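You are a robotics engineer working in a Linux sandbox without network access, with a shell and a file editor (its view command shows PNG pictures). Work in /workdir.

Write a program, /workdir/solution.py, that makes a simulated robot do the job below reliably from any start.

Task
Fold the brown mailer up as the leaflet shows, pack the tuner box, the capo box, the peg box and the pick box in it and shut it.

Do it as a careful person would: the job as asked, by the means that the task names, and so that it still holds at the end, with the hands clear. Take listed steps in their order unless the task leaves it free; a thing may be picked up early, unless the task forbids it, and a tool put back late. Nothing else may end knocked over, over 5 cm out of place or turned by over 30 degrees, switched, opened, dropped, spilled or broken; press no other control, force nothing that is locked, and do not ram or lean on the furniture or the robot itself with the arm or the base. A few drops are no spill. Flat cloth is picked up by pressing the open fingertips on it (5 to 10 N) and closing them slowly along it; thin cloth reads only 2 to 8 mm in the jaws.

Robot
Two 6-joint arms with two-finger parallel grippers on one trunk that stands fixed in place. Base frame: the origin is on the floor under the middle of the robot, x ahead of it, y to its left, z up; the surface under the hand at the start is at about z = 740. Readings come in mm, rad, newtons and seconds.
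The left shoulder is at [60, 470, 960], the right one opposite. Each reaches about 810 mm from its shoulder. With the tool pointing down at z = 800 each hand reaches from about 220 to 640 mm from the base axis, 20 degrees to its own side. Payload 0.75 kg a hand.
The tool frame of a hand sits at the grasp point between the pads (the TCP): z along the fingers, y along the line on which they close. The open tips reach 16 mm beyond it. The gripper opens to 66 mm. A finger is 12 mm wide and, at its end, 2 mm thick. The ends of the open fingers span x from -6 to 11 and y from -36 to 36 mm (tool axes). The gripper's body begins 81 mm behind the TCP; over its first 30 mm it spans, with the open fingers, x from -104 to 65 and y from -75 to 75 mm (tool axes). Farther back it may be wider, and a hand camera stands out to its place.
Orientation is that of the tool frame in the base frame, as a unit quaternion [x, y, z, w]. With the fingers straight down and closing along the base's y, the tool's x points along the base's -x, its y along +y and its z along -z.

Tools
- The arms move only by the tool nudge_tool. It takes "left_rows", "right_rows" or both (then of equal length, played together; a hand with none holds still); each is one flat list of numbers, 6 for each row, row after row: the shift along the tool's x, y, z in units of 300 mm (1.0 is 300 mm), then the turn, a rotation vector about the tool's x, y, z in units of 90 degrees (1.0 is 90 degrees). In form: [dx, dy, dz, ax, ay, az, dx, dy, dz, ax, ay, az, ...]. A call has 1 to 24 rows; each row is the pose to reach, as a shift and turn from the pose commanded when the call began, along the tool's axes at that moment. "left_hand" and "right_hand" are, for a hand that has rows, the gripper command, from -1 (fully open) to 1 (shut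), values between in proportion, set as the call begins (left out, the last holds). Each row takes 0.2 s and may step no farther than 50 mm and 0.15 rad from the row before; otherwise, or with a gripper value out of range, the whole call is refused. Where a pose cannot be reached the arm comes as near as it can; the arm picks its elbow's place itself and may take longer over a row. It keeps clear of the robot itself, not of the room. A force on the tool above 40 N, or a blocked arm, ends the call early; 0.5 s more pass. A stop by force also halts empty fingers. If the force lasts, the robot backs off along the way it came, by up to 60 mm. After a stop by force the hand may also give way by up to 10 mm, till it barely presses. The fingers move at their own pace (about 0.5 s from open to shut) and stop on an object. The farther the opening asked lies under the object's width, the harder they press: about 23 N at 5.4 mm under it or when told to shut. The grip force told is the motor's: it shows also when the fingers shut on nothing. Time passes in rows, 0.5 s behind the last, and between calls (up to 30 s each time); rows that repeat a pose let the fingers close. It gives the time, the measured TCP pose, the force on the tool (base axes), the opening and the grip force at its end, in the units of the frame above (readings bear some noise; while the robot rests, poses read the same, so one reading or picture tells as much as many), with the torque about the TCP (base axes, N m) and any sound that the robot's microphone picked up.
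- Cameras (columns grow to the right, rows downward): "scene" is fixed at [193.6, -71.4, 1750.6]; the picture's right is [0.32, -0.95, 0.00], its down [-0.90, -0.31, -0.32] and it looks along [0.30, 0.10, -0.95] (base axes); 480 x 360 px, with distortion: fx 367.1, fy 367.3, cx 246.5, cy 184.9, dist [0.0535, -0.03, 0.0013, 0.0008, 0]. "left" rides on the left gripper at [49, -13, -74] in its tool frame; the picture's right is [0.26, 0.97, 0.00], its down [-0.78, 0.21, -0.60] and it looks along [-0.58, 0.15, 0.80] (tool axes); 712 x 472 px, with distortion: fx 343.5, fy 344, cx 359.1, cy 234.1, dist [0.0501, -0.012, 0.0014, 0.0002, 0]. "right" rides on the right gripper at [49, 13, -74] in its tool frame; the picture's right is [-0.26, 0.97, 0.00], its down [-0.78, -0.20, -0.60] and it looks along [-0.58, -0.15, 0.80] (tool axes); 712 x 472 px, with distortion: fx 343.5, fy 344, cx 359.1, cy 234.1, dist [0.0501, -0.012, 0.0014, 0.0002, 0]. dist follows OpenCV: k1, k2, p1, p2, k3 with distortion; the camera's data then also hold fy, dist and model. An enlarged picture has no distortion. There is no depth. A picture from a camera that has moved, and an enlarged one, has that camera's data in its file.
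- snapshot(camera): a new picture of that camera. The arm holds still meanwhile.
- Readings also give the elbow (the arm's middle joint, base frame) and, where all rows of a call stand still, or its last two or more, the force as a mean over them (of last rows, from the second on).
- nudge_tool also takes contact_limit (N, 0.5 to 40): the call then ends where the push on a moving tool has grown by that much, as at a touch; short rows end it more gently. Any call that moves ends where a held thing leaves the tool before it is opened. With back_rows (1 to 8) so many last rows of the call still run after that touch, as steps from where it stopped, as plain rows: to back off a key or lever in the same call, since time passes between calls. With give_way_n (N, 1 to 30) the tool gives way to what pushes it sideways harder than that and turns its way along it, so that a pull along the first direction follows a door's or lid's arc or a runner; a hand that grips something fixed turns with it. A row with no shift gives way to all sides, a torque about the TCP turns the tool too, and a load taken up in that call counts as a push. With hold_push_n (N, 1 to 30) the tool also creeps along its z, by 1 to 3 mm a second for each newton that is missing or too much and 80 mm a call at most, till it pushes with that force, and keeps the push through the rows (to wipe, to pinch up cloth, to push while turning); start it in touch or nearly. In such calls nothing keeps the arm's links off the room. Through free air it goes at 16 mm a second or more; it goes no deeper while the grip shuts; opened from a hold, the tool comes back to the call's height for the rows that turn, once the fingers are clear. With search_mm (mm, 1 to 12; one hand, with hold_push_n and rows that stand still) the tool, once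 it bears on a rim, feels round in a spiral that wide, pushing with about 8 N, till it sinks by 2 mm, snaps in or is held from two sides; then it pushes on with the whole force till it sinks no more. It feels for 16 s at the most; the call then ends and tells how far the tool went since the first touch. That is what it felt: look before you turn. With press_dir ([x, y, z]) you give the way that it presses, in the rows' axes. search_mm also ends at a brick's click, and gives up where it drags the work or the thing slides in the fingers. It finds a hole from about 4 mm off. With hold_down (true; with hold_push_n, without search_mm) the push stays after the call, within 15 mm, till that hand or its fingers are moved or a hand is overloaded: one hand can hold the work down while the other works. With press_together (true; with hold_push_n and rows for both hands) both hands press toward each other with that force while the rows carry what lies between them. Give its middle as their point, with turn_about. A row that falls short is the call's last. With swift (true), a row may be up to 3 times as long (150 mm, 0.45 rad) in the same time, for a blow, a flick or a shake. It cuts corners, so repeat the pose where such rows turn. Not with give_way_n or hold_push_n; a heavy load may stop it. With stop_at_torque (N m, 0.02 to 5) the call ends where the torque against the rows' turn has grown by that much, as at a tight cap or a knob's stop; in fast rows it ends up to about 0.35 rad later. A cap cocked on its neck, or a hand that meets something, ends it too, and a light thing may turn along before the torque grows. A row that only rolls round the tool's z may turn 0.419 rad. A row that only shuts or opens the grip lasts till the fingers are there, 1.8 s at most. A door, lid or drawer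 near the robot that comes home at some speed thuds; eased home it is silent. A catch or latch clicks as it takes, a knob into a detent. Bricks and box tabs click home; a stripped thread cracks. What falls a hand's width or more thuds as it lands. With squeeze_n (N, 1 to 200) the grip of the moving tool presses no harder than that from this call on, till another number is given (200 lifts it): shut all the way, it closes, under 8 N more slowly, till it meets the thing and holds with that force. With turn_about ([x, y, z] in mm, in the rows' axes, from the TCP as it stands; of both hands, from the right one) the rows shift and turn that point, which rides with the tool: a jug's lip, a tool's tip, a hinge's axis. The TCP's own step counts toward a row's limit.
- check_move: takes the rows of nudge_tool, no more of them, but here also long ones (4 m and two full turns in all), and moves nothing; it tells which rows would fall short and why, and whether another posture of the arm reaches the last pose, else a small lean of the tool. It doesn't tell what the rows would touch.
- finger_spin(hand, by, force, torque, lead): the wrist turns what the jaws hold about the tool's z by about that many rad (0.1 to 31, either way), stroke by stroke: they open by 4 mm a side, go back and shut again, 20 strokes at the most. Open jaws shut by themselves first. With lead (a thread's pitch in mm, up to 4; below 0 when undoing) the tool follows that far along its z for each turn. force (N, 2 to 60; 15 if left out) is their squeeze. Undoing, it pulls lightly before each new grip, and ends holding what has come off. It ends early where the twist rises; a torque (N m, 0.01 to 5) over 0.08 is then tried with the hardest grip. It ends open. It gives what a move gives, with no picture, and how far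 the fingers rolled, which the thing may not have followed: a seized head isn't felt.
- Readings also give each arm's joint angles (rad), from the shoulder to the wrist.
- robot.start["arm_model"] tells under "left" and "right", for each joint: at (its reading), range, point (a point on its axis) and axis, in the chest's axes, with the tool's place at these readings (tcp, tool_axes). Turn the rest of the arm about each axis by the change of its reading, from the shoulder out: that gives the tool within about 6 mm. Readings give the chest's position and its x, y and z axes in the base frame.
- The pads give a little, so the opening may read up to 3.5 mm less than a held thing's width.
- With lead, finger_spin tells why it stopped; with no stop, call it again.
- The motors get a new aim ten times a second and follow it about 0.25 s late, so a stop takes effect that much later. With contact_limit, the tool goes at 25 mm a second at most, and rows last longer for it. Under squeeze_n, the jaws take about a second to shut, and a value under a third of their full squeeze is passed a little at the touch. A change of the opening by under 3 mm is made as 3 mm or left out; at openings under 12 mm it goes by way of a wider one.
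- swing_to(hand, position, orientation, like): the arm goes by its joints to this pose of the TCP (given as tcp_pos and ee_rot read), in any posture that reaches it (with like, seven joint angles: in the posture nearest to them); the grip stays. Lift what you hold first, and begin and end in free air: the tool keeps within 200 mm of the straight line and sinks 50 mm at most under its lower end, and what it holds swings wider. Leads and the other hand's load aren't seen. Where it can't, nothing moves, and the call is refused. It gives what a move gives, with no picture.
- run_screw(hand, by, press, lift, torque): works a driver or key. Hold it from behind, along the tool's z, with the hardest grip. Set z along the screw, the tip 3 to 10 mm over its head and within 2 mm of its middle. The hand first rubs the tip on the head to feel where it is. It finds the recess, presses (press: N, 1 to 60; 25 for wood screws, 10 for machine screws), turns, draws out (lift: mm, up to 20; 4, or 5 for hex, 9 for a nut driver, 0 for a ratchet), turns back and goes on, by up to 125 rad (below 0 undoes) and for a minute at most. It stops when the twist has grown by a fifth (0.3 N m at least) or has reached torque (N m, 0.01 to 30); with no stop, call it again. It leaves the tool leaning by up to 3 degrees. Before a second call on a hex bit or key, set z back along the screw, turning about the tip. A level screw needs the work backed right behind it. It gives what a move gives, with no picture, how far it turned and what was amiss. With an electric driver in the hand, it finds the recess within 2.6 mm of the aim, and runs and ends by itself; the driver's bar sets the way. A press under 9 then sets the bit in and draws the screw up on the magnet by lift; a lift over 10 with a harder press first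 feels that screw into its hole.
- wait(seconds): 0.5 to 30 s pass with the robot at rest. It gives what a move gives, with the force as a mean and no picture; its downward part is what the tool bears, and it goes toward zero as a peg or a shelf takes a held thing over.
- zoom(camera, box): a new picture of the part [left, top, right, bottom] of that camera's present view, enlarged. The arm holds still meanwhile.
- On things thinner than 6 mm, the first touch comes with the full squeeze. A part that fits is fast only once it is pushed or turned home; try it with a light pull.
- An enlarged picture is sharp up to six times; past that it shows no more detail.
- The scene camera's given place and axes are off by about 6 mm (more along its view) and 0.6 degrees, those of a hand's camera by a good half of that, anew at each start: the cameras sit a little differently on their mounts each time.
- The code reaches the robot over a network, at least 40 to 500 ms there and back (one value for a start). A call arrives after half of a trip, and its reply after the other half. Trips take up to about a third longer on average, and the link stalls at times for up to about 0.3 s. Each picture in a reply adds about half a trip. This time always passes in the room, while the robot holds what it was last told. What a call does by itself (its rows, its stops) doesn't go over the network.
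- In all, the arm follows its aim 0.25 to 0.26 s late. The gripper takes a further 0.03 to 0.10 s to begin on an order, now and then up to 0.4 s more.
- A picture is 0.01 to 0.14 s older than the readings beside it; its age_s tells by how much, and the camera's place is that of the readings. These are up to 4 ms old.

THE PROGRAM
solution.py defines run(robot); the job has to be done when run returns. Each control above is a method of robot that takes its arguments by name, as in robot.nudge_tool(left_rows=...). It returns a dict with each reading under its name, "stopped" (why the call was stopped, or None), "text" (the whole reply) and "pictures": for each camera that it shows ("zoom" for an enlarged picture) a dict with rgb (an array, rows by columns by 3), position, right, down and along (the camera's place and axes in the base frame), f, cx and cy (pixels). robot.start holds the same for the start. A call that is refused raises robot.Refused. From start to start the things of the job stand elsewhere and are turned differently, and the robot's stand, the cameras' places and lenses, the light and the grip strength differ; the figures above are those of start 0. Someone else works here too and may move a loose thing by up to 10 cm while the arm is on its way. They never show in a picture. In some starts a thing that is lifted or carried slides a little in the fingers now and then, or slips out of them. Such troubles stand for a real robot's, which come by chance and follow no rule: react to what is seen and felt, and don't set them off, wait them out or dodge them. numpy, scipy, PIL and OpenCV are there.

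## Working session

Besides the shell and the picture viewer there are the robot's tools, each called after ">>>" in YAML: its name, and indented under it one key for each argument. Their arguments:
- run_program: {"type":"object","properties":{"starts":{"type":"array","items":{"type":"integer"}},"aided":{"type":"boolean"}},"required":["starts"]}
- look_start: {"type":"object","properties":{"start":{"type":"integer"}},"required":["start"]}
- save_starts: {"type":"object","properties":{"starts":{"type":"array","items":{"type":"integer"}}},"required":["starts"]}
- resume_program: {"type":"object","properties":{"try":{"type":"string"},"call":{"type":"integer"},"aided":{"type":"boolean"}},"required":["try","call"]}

Start 0 reads:
t: 0.0
left_tcp_pos: [326.1, 135.3, 1017.8]
left_ee_rot: [0.003, 1.0, 0.007, -0.005]
left_wrist_force: [-0.1, 0.0, 1.4]
left_ft_torque: [-0.02, -0.01, 0.01]
left_width: 66.0
left_grip_force: 0.2
left_joint angles: [0.899, 0.248, 0.0, 1.384, 0.0, 1.525, 0.894]
left_elbow: [142.0, 367.2, 1236.0]
right_tcp_pos: [331.8, -118.0, 992.0]
right_ee_rot: [-0.002, 1.0, -0.006, -0.005]
right_wrist_force: [-0.2, -0.2, 0.0]
right_ft_torque: [-0.02, 0.02, 0.0]
right_width: 66.0
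right_grip_force: 0.1
right_joint angles: [0.913, 0.318, 0.0, 1.37, 0.0, 1.471, 0.908]
right_elbow: [152.0, -351.0, 1226.0]
chest position: [0.1, -0.1, 959.8]
chest axes: [[1.0, -0.0004, 0.0], [0.0004, 1.0, 0.0], [0.0, 0.0, 1.0]]
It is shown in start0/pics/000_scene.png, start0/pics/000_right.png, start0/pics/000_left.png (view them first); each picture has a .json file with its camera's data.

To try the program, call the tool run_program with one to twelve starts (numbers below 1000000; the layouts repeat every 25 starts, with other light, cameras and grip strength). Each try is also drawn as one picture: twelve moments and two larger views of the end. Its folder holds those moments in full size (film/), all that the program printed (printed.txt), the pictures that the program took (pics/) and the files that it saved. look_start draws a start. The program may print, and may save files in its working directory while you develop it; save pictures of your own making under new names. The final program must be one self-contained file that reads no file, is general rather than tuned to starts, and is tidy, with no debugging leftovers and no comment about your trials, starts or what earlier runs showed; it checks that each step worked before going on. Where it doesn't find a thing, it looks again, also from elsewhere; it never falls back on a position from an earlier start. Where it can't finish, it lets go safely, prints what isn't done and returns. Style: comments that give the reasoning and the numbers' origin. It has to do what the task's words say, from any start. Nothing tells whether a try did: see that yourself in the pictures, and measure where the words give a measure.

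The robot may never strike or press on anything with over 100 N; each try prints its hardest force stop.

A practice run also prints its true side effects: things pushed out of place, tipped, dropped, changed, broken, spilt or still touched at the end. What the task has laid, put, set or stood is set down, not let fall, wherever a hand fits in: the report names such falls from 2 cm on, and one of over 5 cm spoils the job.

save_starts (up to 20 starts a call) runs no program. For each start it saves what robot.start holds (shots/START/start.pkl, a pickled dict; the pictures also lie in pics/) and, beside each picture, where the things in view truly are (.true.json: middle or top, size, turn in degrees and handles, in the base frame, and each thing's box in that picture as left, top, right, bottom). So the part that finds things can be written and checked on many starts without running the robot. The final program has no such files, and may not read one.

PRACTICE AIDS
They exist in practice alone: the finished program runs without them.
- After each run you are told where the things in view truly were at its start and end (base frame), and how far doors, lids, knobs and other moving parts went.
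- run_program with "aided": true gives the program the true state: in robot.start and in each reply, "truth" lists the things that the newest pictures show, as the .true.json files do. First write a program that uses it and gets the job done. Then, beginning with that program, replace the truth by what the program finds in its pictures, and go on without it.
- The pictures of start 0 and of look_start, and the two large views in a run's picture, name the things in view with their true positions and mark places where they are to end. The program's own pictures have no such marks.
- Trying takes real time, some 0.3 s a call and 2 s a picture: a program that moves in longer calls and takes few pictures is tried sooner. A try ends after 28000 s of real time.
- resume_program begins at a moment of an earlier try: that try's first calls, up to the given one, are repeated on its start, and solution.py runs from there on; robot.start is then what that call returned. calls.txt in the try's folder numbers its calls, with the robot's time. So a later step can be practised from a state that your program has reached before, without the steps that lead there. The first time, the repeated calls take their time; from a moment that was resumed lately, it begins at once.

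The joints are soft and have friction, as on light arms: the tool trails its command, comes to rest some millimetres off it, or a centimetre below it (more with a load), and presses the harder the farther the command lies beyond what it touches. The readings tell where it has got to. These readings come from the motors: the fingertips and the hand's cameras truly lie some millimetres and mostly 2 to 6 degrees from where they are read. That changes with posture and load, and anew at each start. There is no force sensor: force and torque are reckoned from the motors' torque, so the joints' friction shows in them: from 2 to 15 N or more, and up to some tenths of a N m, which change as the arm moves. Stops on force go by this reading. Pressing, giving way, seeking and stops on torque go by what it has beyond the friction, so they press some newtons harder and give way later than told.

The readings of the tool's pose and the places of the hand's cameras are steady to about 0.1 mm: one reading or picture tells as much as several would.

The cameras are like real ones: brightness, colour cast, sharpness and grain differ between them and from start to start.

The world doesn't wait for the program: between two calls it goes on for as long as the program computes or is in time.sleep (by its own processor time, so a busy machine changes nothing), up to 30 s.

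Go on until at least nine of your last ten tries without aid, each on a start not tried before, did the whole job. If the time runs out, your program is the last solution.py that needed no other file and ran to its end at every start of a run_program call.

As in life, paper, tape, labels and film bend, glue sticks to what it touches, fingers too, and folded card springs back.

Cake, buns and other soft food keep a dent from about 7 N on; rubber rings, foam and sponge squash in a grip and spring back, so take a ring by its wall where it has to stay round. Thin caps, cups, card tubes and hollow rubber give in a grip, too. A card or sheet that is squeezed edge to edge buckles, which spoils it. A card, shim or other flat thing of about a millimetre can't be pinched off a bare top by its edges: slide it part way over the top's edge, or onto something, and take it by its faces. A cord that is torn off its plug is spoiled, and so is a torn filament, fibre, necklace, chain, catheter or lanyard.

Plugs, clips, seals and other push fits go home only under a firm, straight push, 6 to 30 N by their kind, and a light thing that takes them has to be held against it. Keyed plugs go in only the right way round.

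```bash
cd /workdir; ls -laR . | head -100; nproc; free -g; python3 -V
```

```text
.:
total 16
drwxr-xr-x  4 agent agent 4096 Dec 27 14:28 .
drwxr-xr-x 22 root  root  4096 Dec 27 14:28 ..
drwxr-xr-x  2 agent agent 4096 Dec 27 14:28 pics
drwxr-xr-x  3 agent agent 4096 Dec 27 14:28 start0

./pics:
total 8
drwxr-xr-x 2 agent agent 4096 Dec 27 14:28 .
drwxr-xr-x 4 agent agent 4096 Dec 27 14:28 ..

./start0:
total 12
drwxr-xr-x 3 agent agent 4096 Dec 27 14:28 .
drwxr-xr-x 4 agent agent 4096 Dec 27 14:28 ..
drwxr-xr-x 2 agent agent 4096 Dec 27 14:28 pics

./start0/pics:
total 1164
drwxr-xr-x 2 agent agent   4096 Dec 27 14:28 .
drwxr-xr-x 3 agent agent   4096 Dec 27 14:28 ..
-rw-r--r-- 1 agent agent    273 Jan  1  1970 000_left.json
-rw-r--r-- 1 agent agent 420563 Jan  1  1970 000_left.png
-rw-r--r-- 1 agent agent    276 Jan  1  1970 000_right.json
-rw-r--r-- 1 agent agent 494975 Jan  1  1970 000_right.png
-rw-r--r-- 1 agent agent    272 Jan  1  1970 000_scene.json
-rw-r--r-- 1 agent agent 253229 Jan  1  1970 000_scene.png
2
               total        used        free      shared  buff/cache   available
Mem:               3           0           3           0           0           3
Swap:              0           0           0
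Python 3.13.15
```

View /workdir/start0/pics/000_scene.png

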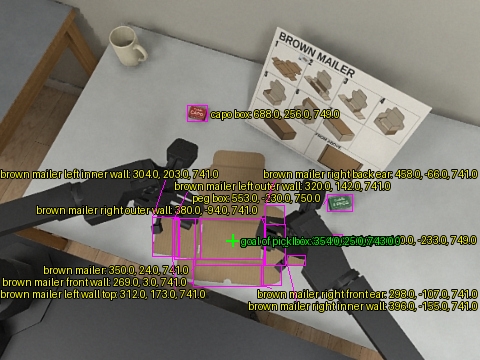

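View /workdir/start0/pics/000_right.png

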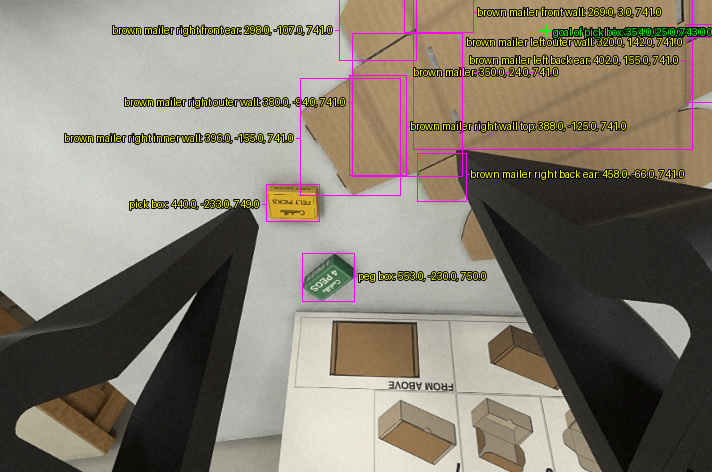

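View /workdir/start0/pics/000_left.png

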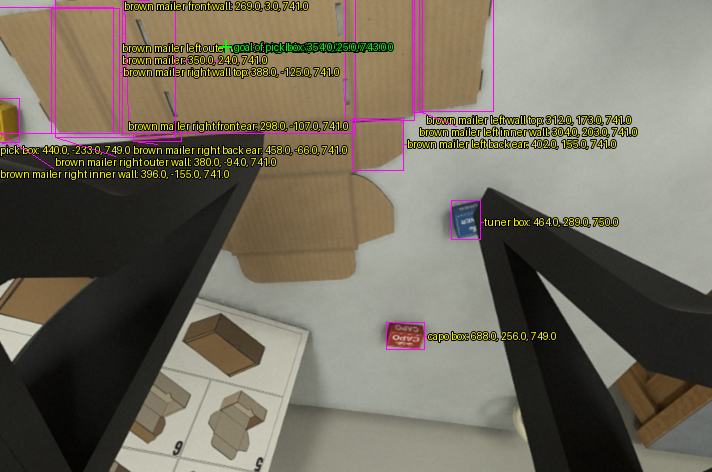

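>>> save_starts:
  starts: [0,1,2,3,4,5,6,7,8,9,10,11]

```text
shots/0: start.pkl, pics/000_scene.true.json, pics/000_right.true.json, pics/000_left.true.json
shots/1: start.pkl, pics/000_scene.true.json, pics/000_right.true.json, pics/000_left.true.json
shots/2: start.pkl, pics/000_scene.true.json, pics/000_right.true.json, pics/000_left.true.json
shots/3: start.pkl, pics/000_scene.true.json, pics/000_right.true.json, pics/000_left.true.json
shots/4: start.pkl, pics/000_scene.true.json, pics/000_right.true.json, pics/000_left.true.json
shots/5: start.pkl, pics/000_scene.true.json, pics/000_right.true.json, pics/000_left.true.json
shots/6: start.pkl, pics/000_scene.true.json, pics/000_right.true.json, pics/000_left.true.json
shots/7: start.pkl, pics/000_scene.true.json, pics/000_right.true.json, pics/000_left.true.json
shots/8: start.pkl, pics/000_scene.true.json, pics/000_right.true.json, pics/000_left.true.json
shots/9: start.pkl, pics/000_scene.true.json, pics/000_right.true.json, pics/000_left.true.json
shots/10: start.pkl, pics/000_scene.true.json, pics/000_right.true.json, pics/000_left.true.json
shots/11: start.pkl, pics/000_scene.true.json, pics/000_right.true.json, pics/000_left.true.json
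```

```bash
cd /workdir; cat start0/pics/*.json; python3 -c "
import numpy, scipy, cv2, PIL
print(numpy.__version__, scipy.__version__, cv2.__version__, PIL.__version__)"; pip list 2>/dev/null
```

```text
{"position": [278.8, 120.3, 1092.2], "right": [-0.2501, 0.9681, 0.0164], "down": [0.7832, 0.1923, 0.5912], "along": [0.5692, 0.1608, -0.8063], "f": 343.5, "cx": 359.1, "cy": 234.1, "fy": 344.0, "dist": [0.0501, -0.012, 0.0014, 0.0002, 0], "model": "radial", "age_s": 0.034}{"position": [284.0, -104.7, 1066.5], "right": [0.2534, 0.9673, -0.0143], "down": [0.7826, -0.1963, 0.5909], "along": [0.5687, -0.1609, -0.8066], "f": 343.5, "cx": 359.1, "cy": 234.1, "fy": 344.0, "dist": [0.0501, -0.012, 0.0014, 0.0002, 0], "model": "radial", "age_s": 0.053}{"position": [193.6, -71.4, 1750.6], "right": [0.3248, -0.9458, 0.0], "down": [-0.8955, -0.3075, -0.3217], "along": [0.3043, 0.1045, -0.9468], "f": 367.1, "cx": 246.5, "cy": 184.9, "fy": 367.3, "dist": [0.0535, -0.03, 0.0013, 0.0008, 0], "model": "radial", "age_s": 0.031}2.3.5 1.16.1 4.12.0 12.3.0
```

>>> save_starts:
  starts: [12,13,14,15,16,17,18,19,20,21,22,23,24]

```text
shots/12: start.pkl, pics/000_scene.true.json, pics/000_right.true.json, pics/000_left.true.json
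shots/13: start.pkl, pics/000_scene.true.json, pics/000_right.true.json, pics/000_left.true.json
shots/14: start.pkl, pics/000_scene.true.json, pics/000_right.true.json, pics/000_left.true.json
shots/15: start.pkl, pics/000_scene.true.json, pics/000_right.true.json, pics/000_left.true.json
shots/16: start.pkl, pics/000_scene.true.json, pics/000_right.true.json, pics/000_left.true.json
shots/17: start.pkl, pics/000_scene.true.json, pics/000_right.true.json, pics/000_left.true.json
shots/18: start.pkl, pics/000_scene.true.json, pics/000_right.true.json, pics/000_left.true.json
shots/19: start.pkl, pics/000_scene.true.json, pics/000_right.true.json, pics/000_left.true.json
shots/20: start.pkl, pics/000_scene.true.json, pics/000_right.true.json, pics/000_left.true.json
shots/21: start.pkl, pics/000_scene.true.json, pics/000_right.true.json, pics/000_left.true.json
shots/22: start.pkl, pics/000_scene.true.json, pics/000_right.true.json, pics/000_left.true.json
shots/23: start.pkl, pics/000_scene.true.json, pics/000_right.true.json, pics/000_left.true.json
shots/24: start.pkl, pics/000_scene.true.json, pics/000_right.true.json, pics/000_left.true.json
```

```bash
cd /workdir; ls shots/0 shots/0/pics; cat shots/0/pics/000_scene.true.json; python3 -c "
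import pickle
s=pickle.load(open('shots/0/start.pkl','rb'))
for k,v in s.items():
    if k=='pictures':
        for c,p in v.items(): print(c,{a:(b.shape if a=='rgb' else b) for a,b in p.items()})
    else: print(k,v)
"
```

```text
shots/0:
pics
start.pkl

shots/0/pics:
000_left.json
000_left.png
000_left.true.json
000_right.json
000_right.png
000_right.true.json
000_scene.json
000_scene.png
000_scene.true.json
{"time_s": 0.0, "things": [{"name": "brown mailer", "centre": [350.0, 24.0, 741.0], "size": [186.0, 111.0, 3.0], "yaw": -76.0, "tilt": 0, "foot_top_z": [740.0, 743.0], "box": [195, 218, 265, 265]}, {"name": "tuner box", "centre": [464.0, 289.0, 750.0], "size": [58.0, 34.0, 20.0], "yaw": -63.0, "tilt": 0, "foot_top_z": [740.0, 760.0]}, {"name": "brown mailer inside", "top": [354.0, 25.0, 743.0], "size": [142.0, 84.0], "yaw": -76.0}, {"name": "capo box", "centre": [688.0, 256.0, 749.0], "size": [52.0, 34.0, 18.0], "yaw": -87.0, "tilt": 0, "foot_top_z": [740.0, 758.0], "box": [187, 105, 207, 121]}, {"name": "peg box", "centre": [553.0, -230.0, 750.0], "size": [58.0, 34.0, 20.0], "yaw": -60.0, "tilt": 0, "foot_top_z": [740.0, 760.0], "box": [327, 194, 352, 211]}, {"name": "pick box", "centre": [440.0, -233.0, 749.0], "size": [52.0, 34.0, 18.0], "yaw": -106.0, "tilt": 0, "foot_top_z": [740.0, 758.0], "box": [333, 234, 342, 244]}, {"name": "brown mailer right front ear", "centre": [298.0, -107.0, 741.0], "handles": [[307.0, -125.0, 741.0]], "moves": "turns", "axis": [-0.97, -0.25, 0.0], "pivot": [290.0, -84.0, 741.0], "now": -0.0, "shut_open": [90.0, 0.0], "box": [261, 265, 281, 285]}, {"name": "brown mailer right wall top", "centre": [388.0, -125.0, 741.0], "moves": "turns", "axis": [-0.97, -0.25, 0.0], "pivot": [387.0, -122.0, 741.0], "now": 0.0, "shut_open": [90.0,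 0.0]}, {"name": "brown mailer right outer wall", "centre": [380.0, -94.0, 741.0], "moves": "turns", "axis": [-0.97, -0.25, 0.0], "pivot": [373.0, -66.0, 741.0], "now": -0.0, "shut_open": [90.0, 0.0], "box": [264, 224, 285, 265]}, {"name": "brown mailer right inner wall", "centre": [396.0, -155.0, 741.0], "handles": [[401.0, -175.0, 741.0]], "moves": "turns", "axis": [-0.97, -0.25, 0.0], "pivot": [389.0, -128.0, 741.0], "now": 0.0, "shut_open": [90.0, 0.0], "box": [287, 255, 305, 265]}, {"name": "brown mailer left outer wall", "centre": [320.0, 142.0, 741.0], "moves": "turns", "axis": [0.97, 0.25, 0.0], "pivot": [327.0, 114.0, 741.0], "now": -0.0, "shut_open": [90.0, 0.0], "box": [174, 218, 200, 259]}, {"name": "brown mailer left wall top", "centre": [312.0, 173.0, 741.0], "moves": "turns", "axis": [0.97, 0.25, 0.0], "pivot": [313.0, 170.0, 741.0], "now": 0.0, "shut_open": [90.0, 0.0], "box": [172, 219, 179, 256]}, {"name": "brown mailer right back ear", "centre": [458.0, -66.0, 741.0], "handles": [[459.0, -86.0, 741.0]], "moves": "turns", "axis": [-0.97, -0.25, 0.0], "pivot": [454.0, -42.0, 741.0], "now": 0.0, "shut_open": [90.0, 0.0], "box": [265, 205, 284, 224]}, {"name": "brown mailer left inner wall", "centre": [304.0, 203.0, 741.0], "handles": [[299.0, 223.0, 741.0]], "moves": "turns", "axis": [0.97, 0.25, 0.0], "pivot": [311.0, 176.0, 741.0], "now": 0.0, "shut_open": [90.0, 0.0], "box": [152, 217, 178, 256]}, {"name": "brown mailer front wall", "centre": [269.0, 3.0, 741.0], "moves": "turns", "axis": [-0.25, 0.97, 0.0], "pivot": [296.0, 10.0, 741.0], "now": 0.0, "shut_open": [90.0, 0.0], "box": [193, 259, 263, 286]}, {"name": "brown mailer left back ear", "centre": [402.0, 155.0, 741.0], "handles": [[393.0, 173.0, 741.0]], "moves": "turns", "axis": [0.97, 0.25, 0.0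], "pivot": [410.0, 132.0, 741.0], "now": 0.0, "shut_open": [90.0, 0.0]}]}stopped None
text t: 0.0
left_tcp_pos: [326.1, 135.3, 1017.8]
left_ee_rot: [0.003, 1.0, 0.007, -0.005]
left_wrist_force: [-0.1, 0.0, 1.4]
left_ft_torque: [-0.02, -0.01, 0.01]
left_width: 66.0
left_grip_force: 0.2
left_joint angles: [0.899, 0.248, 0.0, 1.384, 0.0, 1.525, 0.894]
left_elbow: [142.0, 367.2, 1236.0]
right_tcp_pos: [331.8, -118.0, 992.0]
right_ee_rot: [-0.002, 1.0, -0.006, -0.005]
right_wrist_force: [-0.2, -0.2, 0.0]
right_ft_torque: [-0.02, 0.02, 0.0]
right_width: 66.0
right_grip_force: 0.1
right_joint angles: [0.913, 0.318, 0.0, 1.37, 0.0, 1.471, 0.908]
right_elbow: [152.0, -351.0, 1226.0]
chest position: [0.1, -0.1, 959.8]
chest axes: [[1.0, -0.0004, 0.0], [0.0004, 1.0, 0.0], [0.0, 0.0, 1.0]]
t 0.0
left_tcp_pos [326.1, 135.3, 1017.8]
left_ee_rot [0.003, 1.0, 0.007, -0.005]
left_wrist_force [-0.1, 0.0, 1.4]
left_ft_torque [-0.02, -0.01, 0.01]
left_width 66.0
left_grip_force 0.2
left_joint angles [0.899, 0.248, 0.0, 1.384, 0.0, 1.525, 0.894]
left_elbow [142.0, 367.2, 1236.0]
right_tcp_pos [331.8, -118.0, 992.0]
right_ee_rot [-0.002, 1.0, -0.006, -0.005]
right_wrist_force [-0.2, -0.2, 0.0]
right_ft_torque [-0.02, 0.02, 0.0]
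right_width 66.0
right_grip_force 0.1
right_joint angles [0.913, 0.318, 0.0, 1.37, 0.0, 1.471, 0.908]
right_elbow [152.0, -351.0, 1226.0]
chest position [0.1, -0.1, 959.8]
chest axes [[1.0, -0.0004, 0.0], [0.0004, 1.0, 0.0], [0.0, 0.0, 1.0]]
scene {'position': array([ 193.6,  -71.4, 1750.6]), 'right': array([ 0.3248, -0.9458,  0.    ]), 'down': array([-0.8955, -0.3075, -0.3217]), 'along': array([ 0.3043,  0.1045, -0.9468]), 'f': 367.1, 'cx': 246.5, 'cy': 184.9, 'fy': 367.3, 'dist': array([ 0.0535, -0.03  ,  0.0013,  0.0008,  0.    ]), 'model': 'radial', 'age_s': 0.031, 'rgb': (360, 480, 3)}
right {'position': array([ 284. , -104.7, 1066.5]), 'right': array([ 0.2534,  0.9673, -0.0143]), 'down': array([ 0.7826, -0.1963,  0.5909]), 'along': array([ 0.5687, -0.1609, -0.8066]), 'f': 343.5, 'cx': 359.1, 'cy': 234.1, 'fy': 344.0, 'dist': array([ 0.0501, -0.012 ,  0.0014,  0.0002,  0.    ]), 'model': 'radial', 'age_s': 0.053, 'rgb': (472, 712, 3)}
left {'position': array([ 278.8,  120.3, 1092.2]), 'right': array([-0.2501,  0.9681,  0.0164]), 'down': array([0.7832, 0.1923, 0.5912]), 'along': array([ 0.5692,  0.1608, -0.8063]), 'f': 343.5, 'cx': 359.1, 'cy': 234.1, 'fy': 344.0, 'dist': array([ 0.0501, -0.012 ,  0.0014,  0.0002,  0.    ]), 'model': 'radial', 'age_s': 0.034, 'rgb': (472, 712, 3)}
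arm_model {'left': {'at': [0.89902, 0.24801, 0.0, 1.3844, 0.00035, 1.52629, 0.89396], 'range': [[-3.05433, 3.05433], [-1.81514, 1.22173], [0.0, 0.0], [0.03491, 3.10669], [-3.05433, 3.05433], [-1.8326, 2.19911], [-3.05433, 3.05433]], 'point': [[60.0, 470.0, -48.1], [60.0, 470.0, 0.0], [60.0, 470.0, 0.0], [141.8, 367.2, 276.2], [266.0, 210.9, 263.9], [328.1, 132.8, 257.7], [327.0, 134.2, 153.0]], 'axis': [[0.0, 0.0, -1.0], [0.7828, 0.6223, 0.0], [0.0, 0.0, 0.0], [0.7828, 0.6223, 0.0], [-0.6211, 0.7813, 0.0617], [0.7827, 0.6223, -0.0003], [0.0109, -0.0132, 0.9999]], 'slides': [False, False, False, False, False, False, False], 'tcp': [326.0, 135.4, 58.0], 'tool_axes': [[-0.9999, 0.0043, 0.0102], [0.0044, 0.9999, 0.0132], [-0.0101, 0.0132, -0.9999]]}, 'right': {'at': [0.91298, 0.31782, 0.0, 1.36939, 0.00087, 1.47149, 0.90827], 'range': [[-3.05433, 3.05433], [-1.81514, 1.22173], [0.0, 0.0], [0.03491, 3.10669], [-3.05433, 3.05433], [-1.8326, 2.19911], [-3.05433, 3.05433]], 'point': [[60.0, -470.0, -48.0], [60.0, -470.0, 0.0], [60.0, -470.0, 0.0], [151.9, -351.1, 266.4], [273.3, -193.9, 243.1], [334.1, -115.3, 231.5], [332.9, -116.6, 126.8]], 'axis': [[0.0, 0.0, 1.0], [-0.7913, 0.6114, 0.0], [0.0, 0.0, 0.0], [-0.7913, 0.6114, 0.0], [0.6072, 0.786, -0.1162], [-0.7913, 0.6115, 0.0008], [-0.0111, -0.0131, -0.9999]], 'slides': [False, False, False, False, False, False, False], 'tcp': [331.9, -117.9, 31.8], 'tool_axes': [[-0.9999, -0.0038, 0.0104], [-0.004, 0.9999, -0.013], [-0.0103, -0.0131, -0.9999]]}}
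```

```bash
cd /workdir; mkdir -p w; cat > w/mont.py <<'E'
import pickle, numpy as np, cv2, sys
ims=[]
for i in range(25):
    s=pickle.load(open(f'shots/{i}/start.pkl','rb'))
    P=s.get('pictures',s)
    im=P['scene']['rgb'].copy()
    cv2.putText(im,str(i),(5,25),0,0.9,(255,0,0),2)
    ims.append(im)
for k in range(3):
    sub=ims[k*9:k*9+9]
    while len(sub)<9: sub.append(np.zeros_like(ims[0]))
    M=np.vstack([np.hstack(sub[r*3:r*3+3]) for r in range(3)])
    cv2.imwrite(f'w/m{k}.png',M[:,:,::-1])
E
python3 w/mont.py; python3 - <<'E'
import json
for i in range(25):
    T={}
    for c in ['scene','left','right']:
        for t in json.load(open(f'/workdir/shots/{i}/pics/000_{c}.true.json'))['things']:
            T[t['name']]=t
    print(i,[ (n.replace('brown ',''),T[n].get('centre',T[n].get('top')),T[n]['size'],T[n]['yaw']) for n in T if 'size' in T[n]])
E
```

```text
0 [('mailer', [350.0, 24.0, 741.0], [186.0, 111.0, 3.0], -76.0), ('tuner box', [464.0, 289.0, 750.0], [58.0, 34.0, 20.0], -63.0), ('mailer inside', [354.0, 25.0, 743.0], [142.0, 84.0], -76.0), ('capo box', [688.0, 256.0, 749.0], [52.0, 34.0, 18.0], -87.0), ('peg box', [553.0, -230.0, 750.0], [58.0, 34.0, 20.0], -60.0), ('pick box', [440.0, -233.0, 749.0], [52.0, 34.0, 18.0], -106.0)]
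1 [('mailer', [323.0, -29.0, 741.0], [186.0, 111.0, 3.0], -101.0), ('tuner box', [378.0, 284.0, 750.0], [58.0, 34.0, 20.0], -118.0), ('mailer inside', [327.0, -30.0, 743.0], [142.0, 84.0], -101.0), ('capo box', [513.0, 248.0, 749.0], [52.0, 34.0, 18.0], -106.0), ('peg box', [564.0, -276.0, 750.0], [58.0, 34.0, 20.0], -86.0), ('pick box', [352.0, -281.0, 749.0], [52.0, 34.0, 18.0], -80.0)]
2 [('mailer', [359.0, 21.0, 741.0], [186.0, 111.0, 3.0], -115.0), ('tuner box', [424.0, 303.0, 750.0], [58.0, 34.0, 20.0], -82.0), ('mailer inside', [363.0, 20.0, 743.0], [142.0, 84.0], -115.0), ('capo box', [670.0, 206.0, 749.0], [52.0, 34.0, 18.0], -59.0), ('peg box', [526.0, -222.0, 750.0], [58.0, 34.0, 20.0], -85.0), ('pick box', [491.0, -317.0, 749.0], [52.0, 34.0, 18.0], -89.0)]
3 [('mailer', [337.0, -20.0, 741.0], [186.0, 111.0, 3.0], -103.0), ('tuner box', [488.0, 322.0, 750.0], [58.0, 34.0, 20.0], -114.0), ('mailer inside', [341.0, -21.0, 743.0], [142.0, 84.0], -103.0), ('capo box', [504.0, 158.0, 749.0], [52.0, 34.0, 18.0], -70.0), ('peg box', [606.0, -334.0, 750.0], [58.0, 34.0, 20.0], -95.0), ('pick box', [427.0, -270.0, 749.0], [52.0, 34.0, 18.0], -104.0)]
4 [('mailer', [349.0, 60.0, 741.0], [186.0, 111.0, 3.0], -97.0), ('tuner box', [433.0, 311.0, 750.0], [58.0, 34.0, 20.0], -105.0), ('mailer inside', [353.0, 60.0, 743.0], [142.0, 84.0], -97.0), ('capo box', [578.0, 210.0, 749.0], [52.0, 34.0, 18.0], -72.0), ('peg box', [603.0, -261.0, 750.0], [58.0, 34.0, 20.0], -80.0), ('pick box', [425.0, -305.0, 749.0], [52.0, 34.0, 18.0], -103.0)]
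5 [('mailer', [339.0, 17.0, 741.0], [186.0, 111.0, 3.0], -106.0), ('tuner box', [325.0, 284.0, 750.0], [58.0, 34.0, 20.0], -77.0), ('mailer inside', [342.0, 16.0, 743.0], [142.0, 84.0], -106.0), ('capo box', [405.0, 312.0, 749.0], [52.0, 34.0, 18.0], -125.0), ('peg box', [497.0, -269.0, 750.0], [58.0, 34.0, 20.0], -112.0), ('pick box', [374.0, -226.0, 749.0], [52.0, 34.0, 18.0], -68.0)]
6 [('mailer', [326.0, 47.0, 741.0], [186.0, 111.0, 3.0], -63.0), ('tuner box', [387.0, 323.0, 750.0], [58.0, 34.0, 20.0], -60.0), ('mailer inside', [330.0, 49.0, 743.0], [142.0, 84.0], -63.0), ('capo box', [549.0, 284.0, 749.0], [52.0, 34.0, 18.0], -56.0), ('peg box', [639.0, -200.0, 750.0], [58.0, 34.0, 20.0], -82.0), ('pick box', [363.0, -237.0, 749.0], [52.0, 34.0, 18.0], -123.0)]
7 [('mailer', [355.0, -96.0, 741.0], [186.0, 111.0, 3.0], -55.0), ('tuner box', [465.0, 288.0, 750.0], [58.0, 34.0, 20.0], -78.0), ('mailer inside', [359.0, -93.0, 743.0], [142.0, 84.0], -55.0), ('capo box', [502.0, 169.0, 749.0], [52.0, 34.0, 18.0], -88.0), ('peg box', [635.0, -235.0, 750.0], [58.0, 34.0, 20.0], -85.0), ('pick box', [425.0, -340.0, 749.0], [52.0, 34.0, 18.0], -114.0)]
8 [('mailer', [331.0, 62.0, 741.0], [186.0, 111.0, 3.0], -65.0), ('tuner box', [469.0, 322.0, 750.0], [58.0, 34.0, 20.0], -115.0), ('mailer inside', [335.0, 64.0, 743.0], [142.0, 84.0], -65.0), ('capo box', [564.0, 358.0, 749.0], [52.0, 34.0, 18.0], -92.0), ('peg box', [683.0, -248.0, 750.0], [58.0, 34.0, 20.0], -84.0), ('pick box', [447.0, -199.0, 749.0], [52.0, 34.0, 18.0], -71.0)]
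9 [('mailer', [333.0, 53.0, 741.0], [186.0, 111.0, 3.0], -71.0), ('tuner box', [425.0, 302.0, 750.0], [58.0, 34.0, 20.0], -100.0), ('mailer inside', [337.0, 54.0, 743.0], [142.0, 84.0], -71.0), ('capo box', [651.0, 290.0, 749.0], [52.0, 34.0, 18.0], -103.0), ('peg box', [523.0, -220.0, 750.0], [58.0, 34.0, 20.0], -90.0), ('pick box', [569.0, -300.0, 749.0], [52.0, 34.0, 18.0], -111.0)]
10 [('mailer', [345.0, -27.0, 741.0], [186.0, 111.0, 3.0], -77.0), ('tuner box', [460.0, 319.0, 750.0], [58.0, 34.0, 20.0], -99.0), ('mailer inside', [349.0, -26.0, 743.0], [142.0, 84.0], -77.0), ('capo box', [601.0, 279.0, 749.0], [52.0, 34.0, 18.0], -108.0), ('peg box', [479.0, -222.0, 750.0], [58.0, 34.0, 20.0], -90.0), ('pick box', [334.0, -310.0, 749.0], [52.0, 34.0, 18.0], -85.0)]
11 [('mailer', [344.0, 24.0, 741.0], [186.0, 111.0, 3.0], -85.0), ('tuner box', [346.0, 296.0, 750.0], [58.0, 34.0, 20.0], -64.0), ('mailer inside', [348.0, 24.0, 743.0], [142.0, 84.0], -85.0), ('capo box', [518.0, 284.0, 749.0], [52.0, 34.0, 18.0], -75.0), ('peg box', [488.0, -219.0, 750.0], [58.0, 34.0, 20.0], -52.0), ('pick box', [460.0, -330.0, 749.0], [52.0, 34.0, 18.0], -125.0)]
12 [('mailer', [364.0, 46.0, 741.0], [186.0, 111.0, 3.0], -64.0), ('tuner box', [396.0, 298.0, 750.0], [58.0, 34.0, 20.0], -52.0), ('mailer inside', [368.0, 48.0, 743.0], [142.0, 84.0], -64.0), ('capo box', [679.0, 251.0, 749.0], [52.0, 34.0, 18.0], -105.0), ('peg box', [641.0, -289.0, 750.0], [58.0, 34.0, 20.0], -62.0), ('pick box', [402.0, -353.0, 749.0], [52.0, 34.0, 18.0], -76.0)]
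13 [('mailer', [349.0, 72.0, 741.0], [186.0, 111.0, 3.0], -98.0), ('tuner box', [466.0, 321.0, 750.0], [58.0, 34.0, 20.0], -76.0), ('mailer inside', [353.0, 71.0, 743.0], [142.0, 84.0], -98.0), ('capo box', [536.0, 229.0, 749.0], [52.0, 34.0, 18.0], -85.0), ('peg box', [554.0, -221.0, 750.0], [58.0, 34.0, 20.0], -62.0), ('pick box', [413.0, -309.0, 749.0], [52.0, 34.0, 18.0], -82.0)]
14 [('mailer', [344.0, -31.0, 741.0], [186.0, 111.0, 3.0], -115.0), ('tuner box', [367.0, 279.0, 750.0], [58.0, 34.0, 20.0], -103.0), ('mailer inside', [348.0, -33.0, 743.0], [142.0, 84.0], -115.0), ('capo box', [537.0, 275.0, 749.0], [52.0, 34.0, 18.0], -112.0), ('peg box', [642.0, -301.0, 750.0], [58.0, 34.0, 20.0], -107.0), ('pick box', [497.0, -356.0, 749.0], [52.0, 34.0, 18.0], -111.0)]
15 [('mailer', [355.0, 20.0, 741.0], [186.0, 111.0, 3.0], -122.0), ('tuner box', [364.0, 298.0, 750.0], [58.0, 34.0, 20.0], -91.0), ('mailer inside', [358.0, 18.0, 743.0], [142.0, 84.0], -122.0), ('capo box', [559.0, 249.0, 749.0], [52.0, 34.0, 18.0], -71.0), ('peg box', [583.0, -216.0, 750.0], [58.0, 34.0, 20.0], -81.0), ('pick box', [498.0, -253.0, 749.0], [52.0, 34.0, 18.0], -75.0)]
16 [('mailer', [322.0, 95.0, 741.0], [186.0, 111.0, 3.0], -101.0), ('tuner box', [548.0, 300.0, 750.0], [58.0, 34.0, 20.0], -76.0), ('mailer inside', [326.0, 94.0, 743.0], [142.0, 84.0], -101.0), ('capo box', [479.0, 255.0, 749.0], [52.0, 34.0, 18.0], -61.0), ('peg box', [644.0, -200.0, 750.0], [58.0, 34.0, 20.0], -66.0), ('pick box', [425.0, -171.0, 749.0], [52.0, 34.0, 18.0], -105.0)]
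17 [('mailer', [342.0, 0.0, 741.0], [186.0, 111.0, 3.0], -77.0), ('tuner box', [411.0, 323.0, 750.0], [58.0, 34.0, 20.0], -53.0), ('mailer inside', [346.0, 1.0, 743.0], [142.0, 84.0], -77.0), ('capo box', [539.0, 193.0, 749.0], [52.0, 34.0, 18.0], -61.0), ('peg box', [636.0, -310.0, 750.0], [58.0, 34.0, 20.0], -118.0), ('pick box', [568.0, -296.0, 749.0], [52.0, 34.0, 18.0], -87.0)]
18 [('mailer', [335.0, 63.0, 741.0], [186.0, 111.0, 3.0], -85.0), ('tuner box', [410.0, 318.0, 750.0], [58.0, 34.0, 20.0], -73.0), ('mailer inside', [339.0, 63.0, 743.0], [142.0, 84.0], -85.0), ('capo box', [515.0, 324.0, 749.0], [52.0, 34.0, 18.0], -103.0), ('peg box', [667.0, -271.0, 750.0], [58.0, 34.0, 20.0], -94.0), ('pick box', [432.0, -187.0, 749.0], [52.0, 34.0, 18.0], -87.0)]
19 [('mailer', [316.0, 9.0, 741.0], [186.0, 111.0, 3.0], -107.0), ('tuner box', [514.0, 287.0, 750.0], [58.0, 34.0, 20.0], -89.0), ('mailer inside', [320.0, 8.0, 743.0], [142.0, 84.0], -107.0), ('capo box', [692.0, 242.0, 749.0], [52.0, 34.0, 18.0], -107.0), ('peg box', [521.0, -232.0, 750.0], [58.0, 34.0, 20.0], -109.0), ('pick box', [442.0, -276.0, 749.0], [52.0, 34.0, 18.0], -98.0)]
20 [('mailer', [335.0, 66.0, 741.0], [186.0, 111.0, 3.0], -116.0), ('tuner box', [407.0, 323.0, 750.0], [58.0, 34.0, 20.0], -110.0), ('mailer inside', [339.0, 65.0, 743.0], [142.0, 84.0], -116.0), ('capo box', [648.0, 215.0, 749.0], [52.0, 34.0, 18.0], -114.0), ('peg box', [596.0, -264.0, 750.0], [58.0, 34.0, 20.0], -108.0), ('pick box', [460.0, -197.0, 749.0], [52.0, 34.0, 18.0], -100.0)]
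21 [('mailer', [330.0, 50.0, 741.0], [186.0, 111.0, 3.0], -79.0), ('tuner box', [402.0, 321.0, 750.0], [58.0, 34.0, 20.0], -89.0), ('mailer inside', [334.0, 51.0, 743.0], [142.0, 84.0], -79.0), ('capo box', [598.0, 339.0, 749.0], [52.0, 34.0, 18.0], -102.0), ('peg box', [623.0, -234.0, 750.0], [58.0, 34.0, 20.0], -65.0), ('pick box', [461.0, -251.0, 749.0], [52.0, 34.0, 18.0], -104.0)]
22 [('mailer', [340.0, 112.0, 741.0], [186.0, 111.0, 3.0], -95.0), ('tuner box', [501.0, 324.0, 750.0], [58.0, 34.0, 20.0], -116.0), ('mailer inside', [344.0, 112.0, 743.0], [142.0, 84.0], -95.0), ('capo box', [598.0, 289.0, 749.0], [52.0, 34.0, 18.0], -63.0), ('peg box', [631.0, -152.0, 750.0], [58.0, 34.0, 20.0], -101.0), ('pick box', [421.0, -277.0, 749.0], [52.0, 34.0, 18.0], -106.0)]
23 [('mailer', [315.0, 67.0, 741.0], [186.0, 111.0, 3.0], -86.0), ('tuner box', [417.0, 280.0, 750.0], [58.0, 34.0, 20.0], -86.0), ('mailer inside', [319.0, 67.0, 743.0], [142.0, 84.0], -86.0), ('capo box', [564.0, 343.0, 749.0], [52.0, 34.0, 18.0], -101.0), ('peg box', [691.0, -220.0, 750.0], [58.0, 34.0, 20.0], -122.0), ('pick box', [445.0, -181.0, 749.0], [52.0, 34.0, 18.0], -111.0)]
24 [('mailer', [313.0, 78.0, 741.0], [186.0, 111.0, 3.0], -97.0), ('tuner box', [453.0, 307.0, 750.0], [58.0, 34.0, 20.0], -82.0), ('mailer inside', [317.0, 77.0, 743.0], [142.0, 84.0], -97.0), ('capo box', [534.0, 316.0, 749.0], [52.0, 34.0, 18.0], -103.0), ('peg box', [599.0, -218.0, 750.0], [58.0, 34.0, 20.0], -50.0), ('pick box', [400.0, -249.0, 749.0], [52.0, 34.0, 18.0], -82.0)]
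```

View /workdir/w/m0.png

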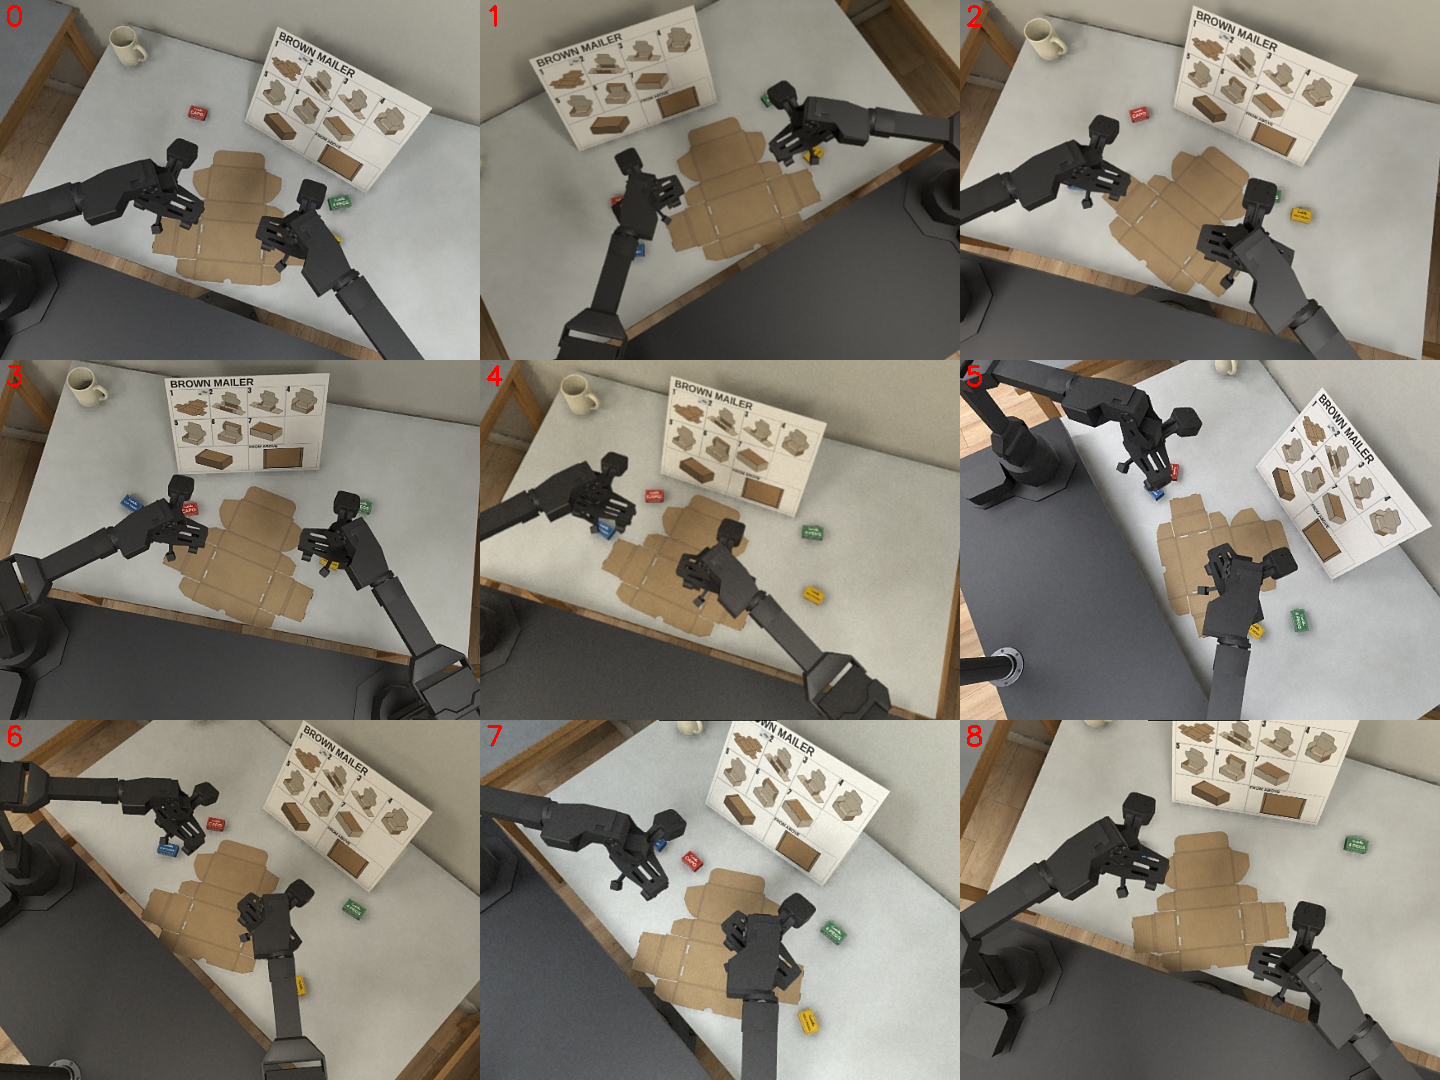

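```bash
cd /workdir; cat > solution.py <<'E'
import numpy as np, json
from PIL import Image
from scipy.spatial.transform import Rotation as Rot
def run(robot):
    s=robot.start
    print(s.keys())
    print(json.dumps(s.get('truth'),indent=0)[:100])
    json.dump(s.get('truth'),open('truth0.json','w'))
    def rows(d,n): return [v for i in range(1,n+1) for v in (list(np.array(d)*i/n/300)+[0,0,0])]
    r=robot.nudge_tool(left_rows=rows([0,250,0],8),right_rows=rows([0,-250,0],8))
    print(r['text']); print(r.keys())
    r=robot.snapshot(camera='scene'); print(r['text'])
    json.dump(r.get('truth'),open('truth1.json','w'))
    for b in ([240,20,440,200],[265,40,345,110],[325,60,415,140],[255,70,335,150],[305,110,385,190],[140,140,320,300],[140,190,230,290],[230,190,320,290],[185,140,295,220]):
        r=robot.zoom(camera='scene',box=b); print(r['text'])
    print({k:v for k,v in r['pictures']['zoom'].items() if k!='rgb'})
E
```

```text
(no output)
```

>>> run_program:
  starts: [0]
  aided: true

```text
start 0: the program ran to its end; ended at 3 s after 11 calls; force stops 0; side effects: none; picture: runs/003_start0/film.png
truly, at the start (base frame, mm): brown mailer middle [350.0, 24.0, 741.0], turned -76.0 degrees; tuner box middle [464.0, 289.0, 750.0], turned -63.0 degrees; brown mailer inside top [354.0, 25.0, 743.0], turned -76.0 degrees; capo box middle [688.0, 256.0, 749.0], turned -87.0 degrees; peg box middle [553.0, -230.0, 750.0], turned -60.0 degrees; pick box middle [440.0, -233.0, 749.0], turned -106.0 degrees; brown mailer right front ear middle [298.0, -107.0, 741.0], turned to -0.0 degrees (shut 90.0, open 0.0); brown mailer right wall top middle [388.0, -125.0, 741.0], turned to 0.0 degrees (shut 90.0, open 0.0); brown mailer right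 outer wall middle [380.0, -94.0, 741.0], turned to -0.0 degrees (shut 90.0, open 0.0); brown mailer right inner wall middle [396.0, -155.0, 741.0], turned to 0.0 degrees (shut 90.0, open 0.0); brown mailer left outer wall middle [320.0, 142.0, 741.0], turned to -0.0 degrees (shut 90.0, open 0.0); brown mailer left wall top middle [312.0, 173.0, 741.0], turned to 0.0 degrees (shut 90.0, open 0.0); brown mailer right back ear middle [458.0, -66.0, 741.0], turned to 0.0 degrees (shut 90.0, open 0.0); brown mailer left inner wall middle [304.0, 203.0, 741.0], turned to 0.0 degrees (shut 90.0, open 0.0); brown mailer front wall middle [269.0, 3.0, 741.0], turned to 0.0 degrees (shut 90.0, open 0.0); brown mailer left back ear middle [402.0, 155.0, 741.0], turned to 0.0 degrees (shut 90.0, open 0.0)
truly, at the end (base frame, mm): brown mailer middle [350.0, 24.0, 741.0], turned -76.0 degrees; tuner box middle [464.0, 289.0, 750.0], turned -63.0 degrees; brown mailer inside top [354.0, 25.0, 743.0], turned -76.0 degrees; capo box middle [688.0, 256.0, 749.0], turned -87.0 degrees; peg box middle [553.0, -230.0, 750.0], turned -60.0 degrees; pick box middle [440.0, -233.0, 749.0], turned -106.0 degrees; brown mailer left inner wall middle [304.0, 203.0, 741.0], turned to 0.0 degrees (shut 90.0, open 0.0); brown mailer right inner wall middle [396.0, -155.0, 741.0], turned to 0.0 degrees (shut 90.0, open 0.0); brown mailer left wall top middle [312.0, 173.0, 741.0], turned to 0.0 degrees (shut 90.0, open 0.0); brown mailer right wall top middle [388.0, -125.0, 741.0], turned to 0.0 degrees (shut 90.0, open 0.0); brown mailer right front ear middle [298.0, -107.0, 741.0], turned to -0.0 degrees (shut 90.0, open 0.0); brown mailer left back ear middle [402.0, 155.0, 741.0], turned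 to 0.0 degrees (shut 90.0, open 0.0); brown mailer left outer wall middle [320.0, 142.0, 741.0], turned to -0.0 degrees (shut 90.0, open 0.0); brown mailer right outer wall middle [380.0, -94.0, 741.0], turned to -0.0 degrees (shut 90.0, open 0.0); brown mailer left lid wing middle [487.0, 165.0, 741.0], turned to 0.0 degrees (shut 90.0, open 0.0); brown mailer left front ear middle [242.0, 114.0, 741.0], turned to -0.0 degrees (shut 90.0, open 0.0)
truly, parts that move: brown mailer right front ear turns from 90 (shut) to 0 (open) degrees: -0 at the start, -0 to -0 on the way, -0 at the end; brown mailer right wall top turns from 90 (shut) to 0 (open) degrees: 0 at the start, 0 to 0 on the way, 0 at the end; brown mailer right outer wall turns from 90 (shut) to 0 (open) degrees: -0 at the start, -0 to -0 on the way, -0 at the end; brown mailer right inner wall turns from 90 (shut) to 0 (open) degrees: 0 at the start, 0 to 0 on the way, 0 at the end; brown mailer left outer wall turns from 90 (shut) to 0 (open) degrees: -0 at the start, -0 to -0 on the way, -0 at the end; brown mailer left wall top turns from 90 (shut) to 0 (open) degrees: 0 at the start, 0 to 0 on the way, 0 at the end; brown mailer right back ear turns from 90 (shut) to 0 (open) degrees: 0 at the start, 0 to 0 on the way, 0 at the end; brown mailer left inner wall turns from 90 (shut) to 0 (open) degrees: 0 at the start, 0 to 0 on the way, 0 at the end
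dict_keys(['stopped', 'text', 't', 'left_tcp_pos', 'left_ee_rot', 'left_wrist_force', 'left_ft_torque', 'left_width', 'left_grip_force', 'left_joint angles', 'left_elbow', 'right_tcp_pos', 'right_ee_rot', 'right_wrist_force', 'right_ft_torque', 'right_width', 'right_grip_force', 'right_joint angles', 'right_elbow', 'chest position', 'chest axes', 'truth', 'pictures', 'arm_model'])
[
{
"name": "brown mailer",
"centre": [
350.0,
24.0,
741.0
],
"size": [
186.0,
111.0,
3.0
],
"yaw": 
t: 2.2
left_tcp_pos: [327.7, 384.3, 1018.3]
left_ee_rot: [0.002, 1.0, 0.004, -0.008]
left_wrist_force: [6.5, -2.2, 2.7]
left_ft_torque: [0.03, 0.2, 0.03]
left_width: 66.0
left_grip_force: 0.1
left_joint angles: [0.311, -0.234, 0.0, 1.963, -0.002, 1.431, 0.307]
left_elbow: [49.0, 474.0, 1266.0]
right_tcp_pos: [334.2, -366.8, 992.9]
right_ee_rot: [-0.001, 1.0, -0.003, -0.008]
right_wrist_force: [7.1, 2.2, 2.3]
right_ft_torque: [-0.05, 0.18, -0.05]
right_width: 66.0
right_grip_force: 0.0
right_joint angles: [0.36, -0.178, 0.0, 1.995, 0.0, 1.342, 0.358]
right_elbow: [65.0, -468.0, 1266.0]
left joints allow a turn about the tool's z of: [3.316, -2.618]
right joints allow a turn about the tool's z of: [2.618, -3.316]
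chest position: [0.1, -0.1, 959.8]
chest axes: [[1.0, 0.0, 0.0], [0.0, 1.0, 0.0], [0.0, 0.0, 1.0]]
dict_keys(['stopped', 'text', 't', 'left_tcp_pos', 'left_ee_rot', 'left_wrist_force', 'left_ft_torque', 'left_width', 'left_grip_force', 'left_joint angles', 'left_elbow', 'right_tcp_pos', 'right_ee_rot', 'right_wrist_force', 'right_ft_torque', 'right_width', 'right_grip_force', 'right_joint angles', 'right_elbow', "left joints allow a turn about the tool's z of", "right joints allow a turn about the tool's z of", 'chest position', 'chest axes', 'truth', 'pictures'])
taken
2.01 times; it has an f, cx and cy of its own
5.16 times; it has an f, cx and cy of its own
4.51 times; it has an f, cx and cy of its own
4.50 times; it has an f, cx and cy of its own
4.50 times; it has an f, cx and cy of its own
2.25 times; it has an f, cx and cy of its own
3.61 times; it has an f, cx and cy of its own
3.61 times; it has an f, cx and cy of its own
4.37 times; it has an f, cx and cy of its own
{'position': array([ 193.6,  -71.4, 1750.6]), 'right': array([ 0.3248, -0.9458,  0.    ]), 'down': array([-0.8955, -0.3075, -0.3217]), 'along': array([ 0.3043,  0.1045, -0.9468]), 'f': 1602.6, 'cx': 268.3, 'cy': 200.5, 'age_s': 0.032}
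```

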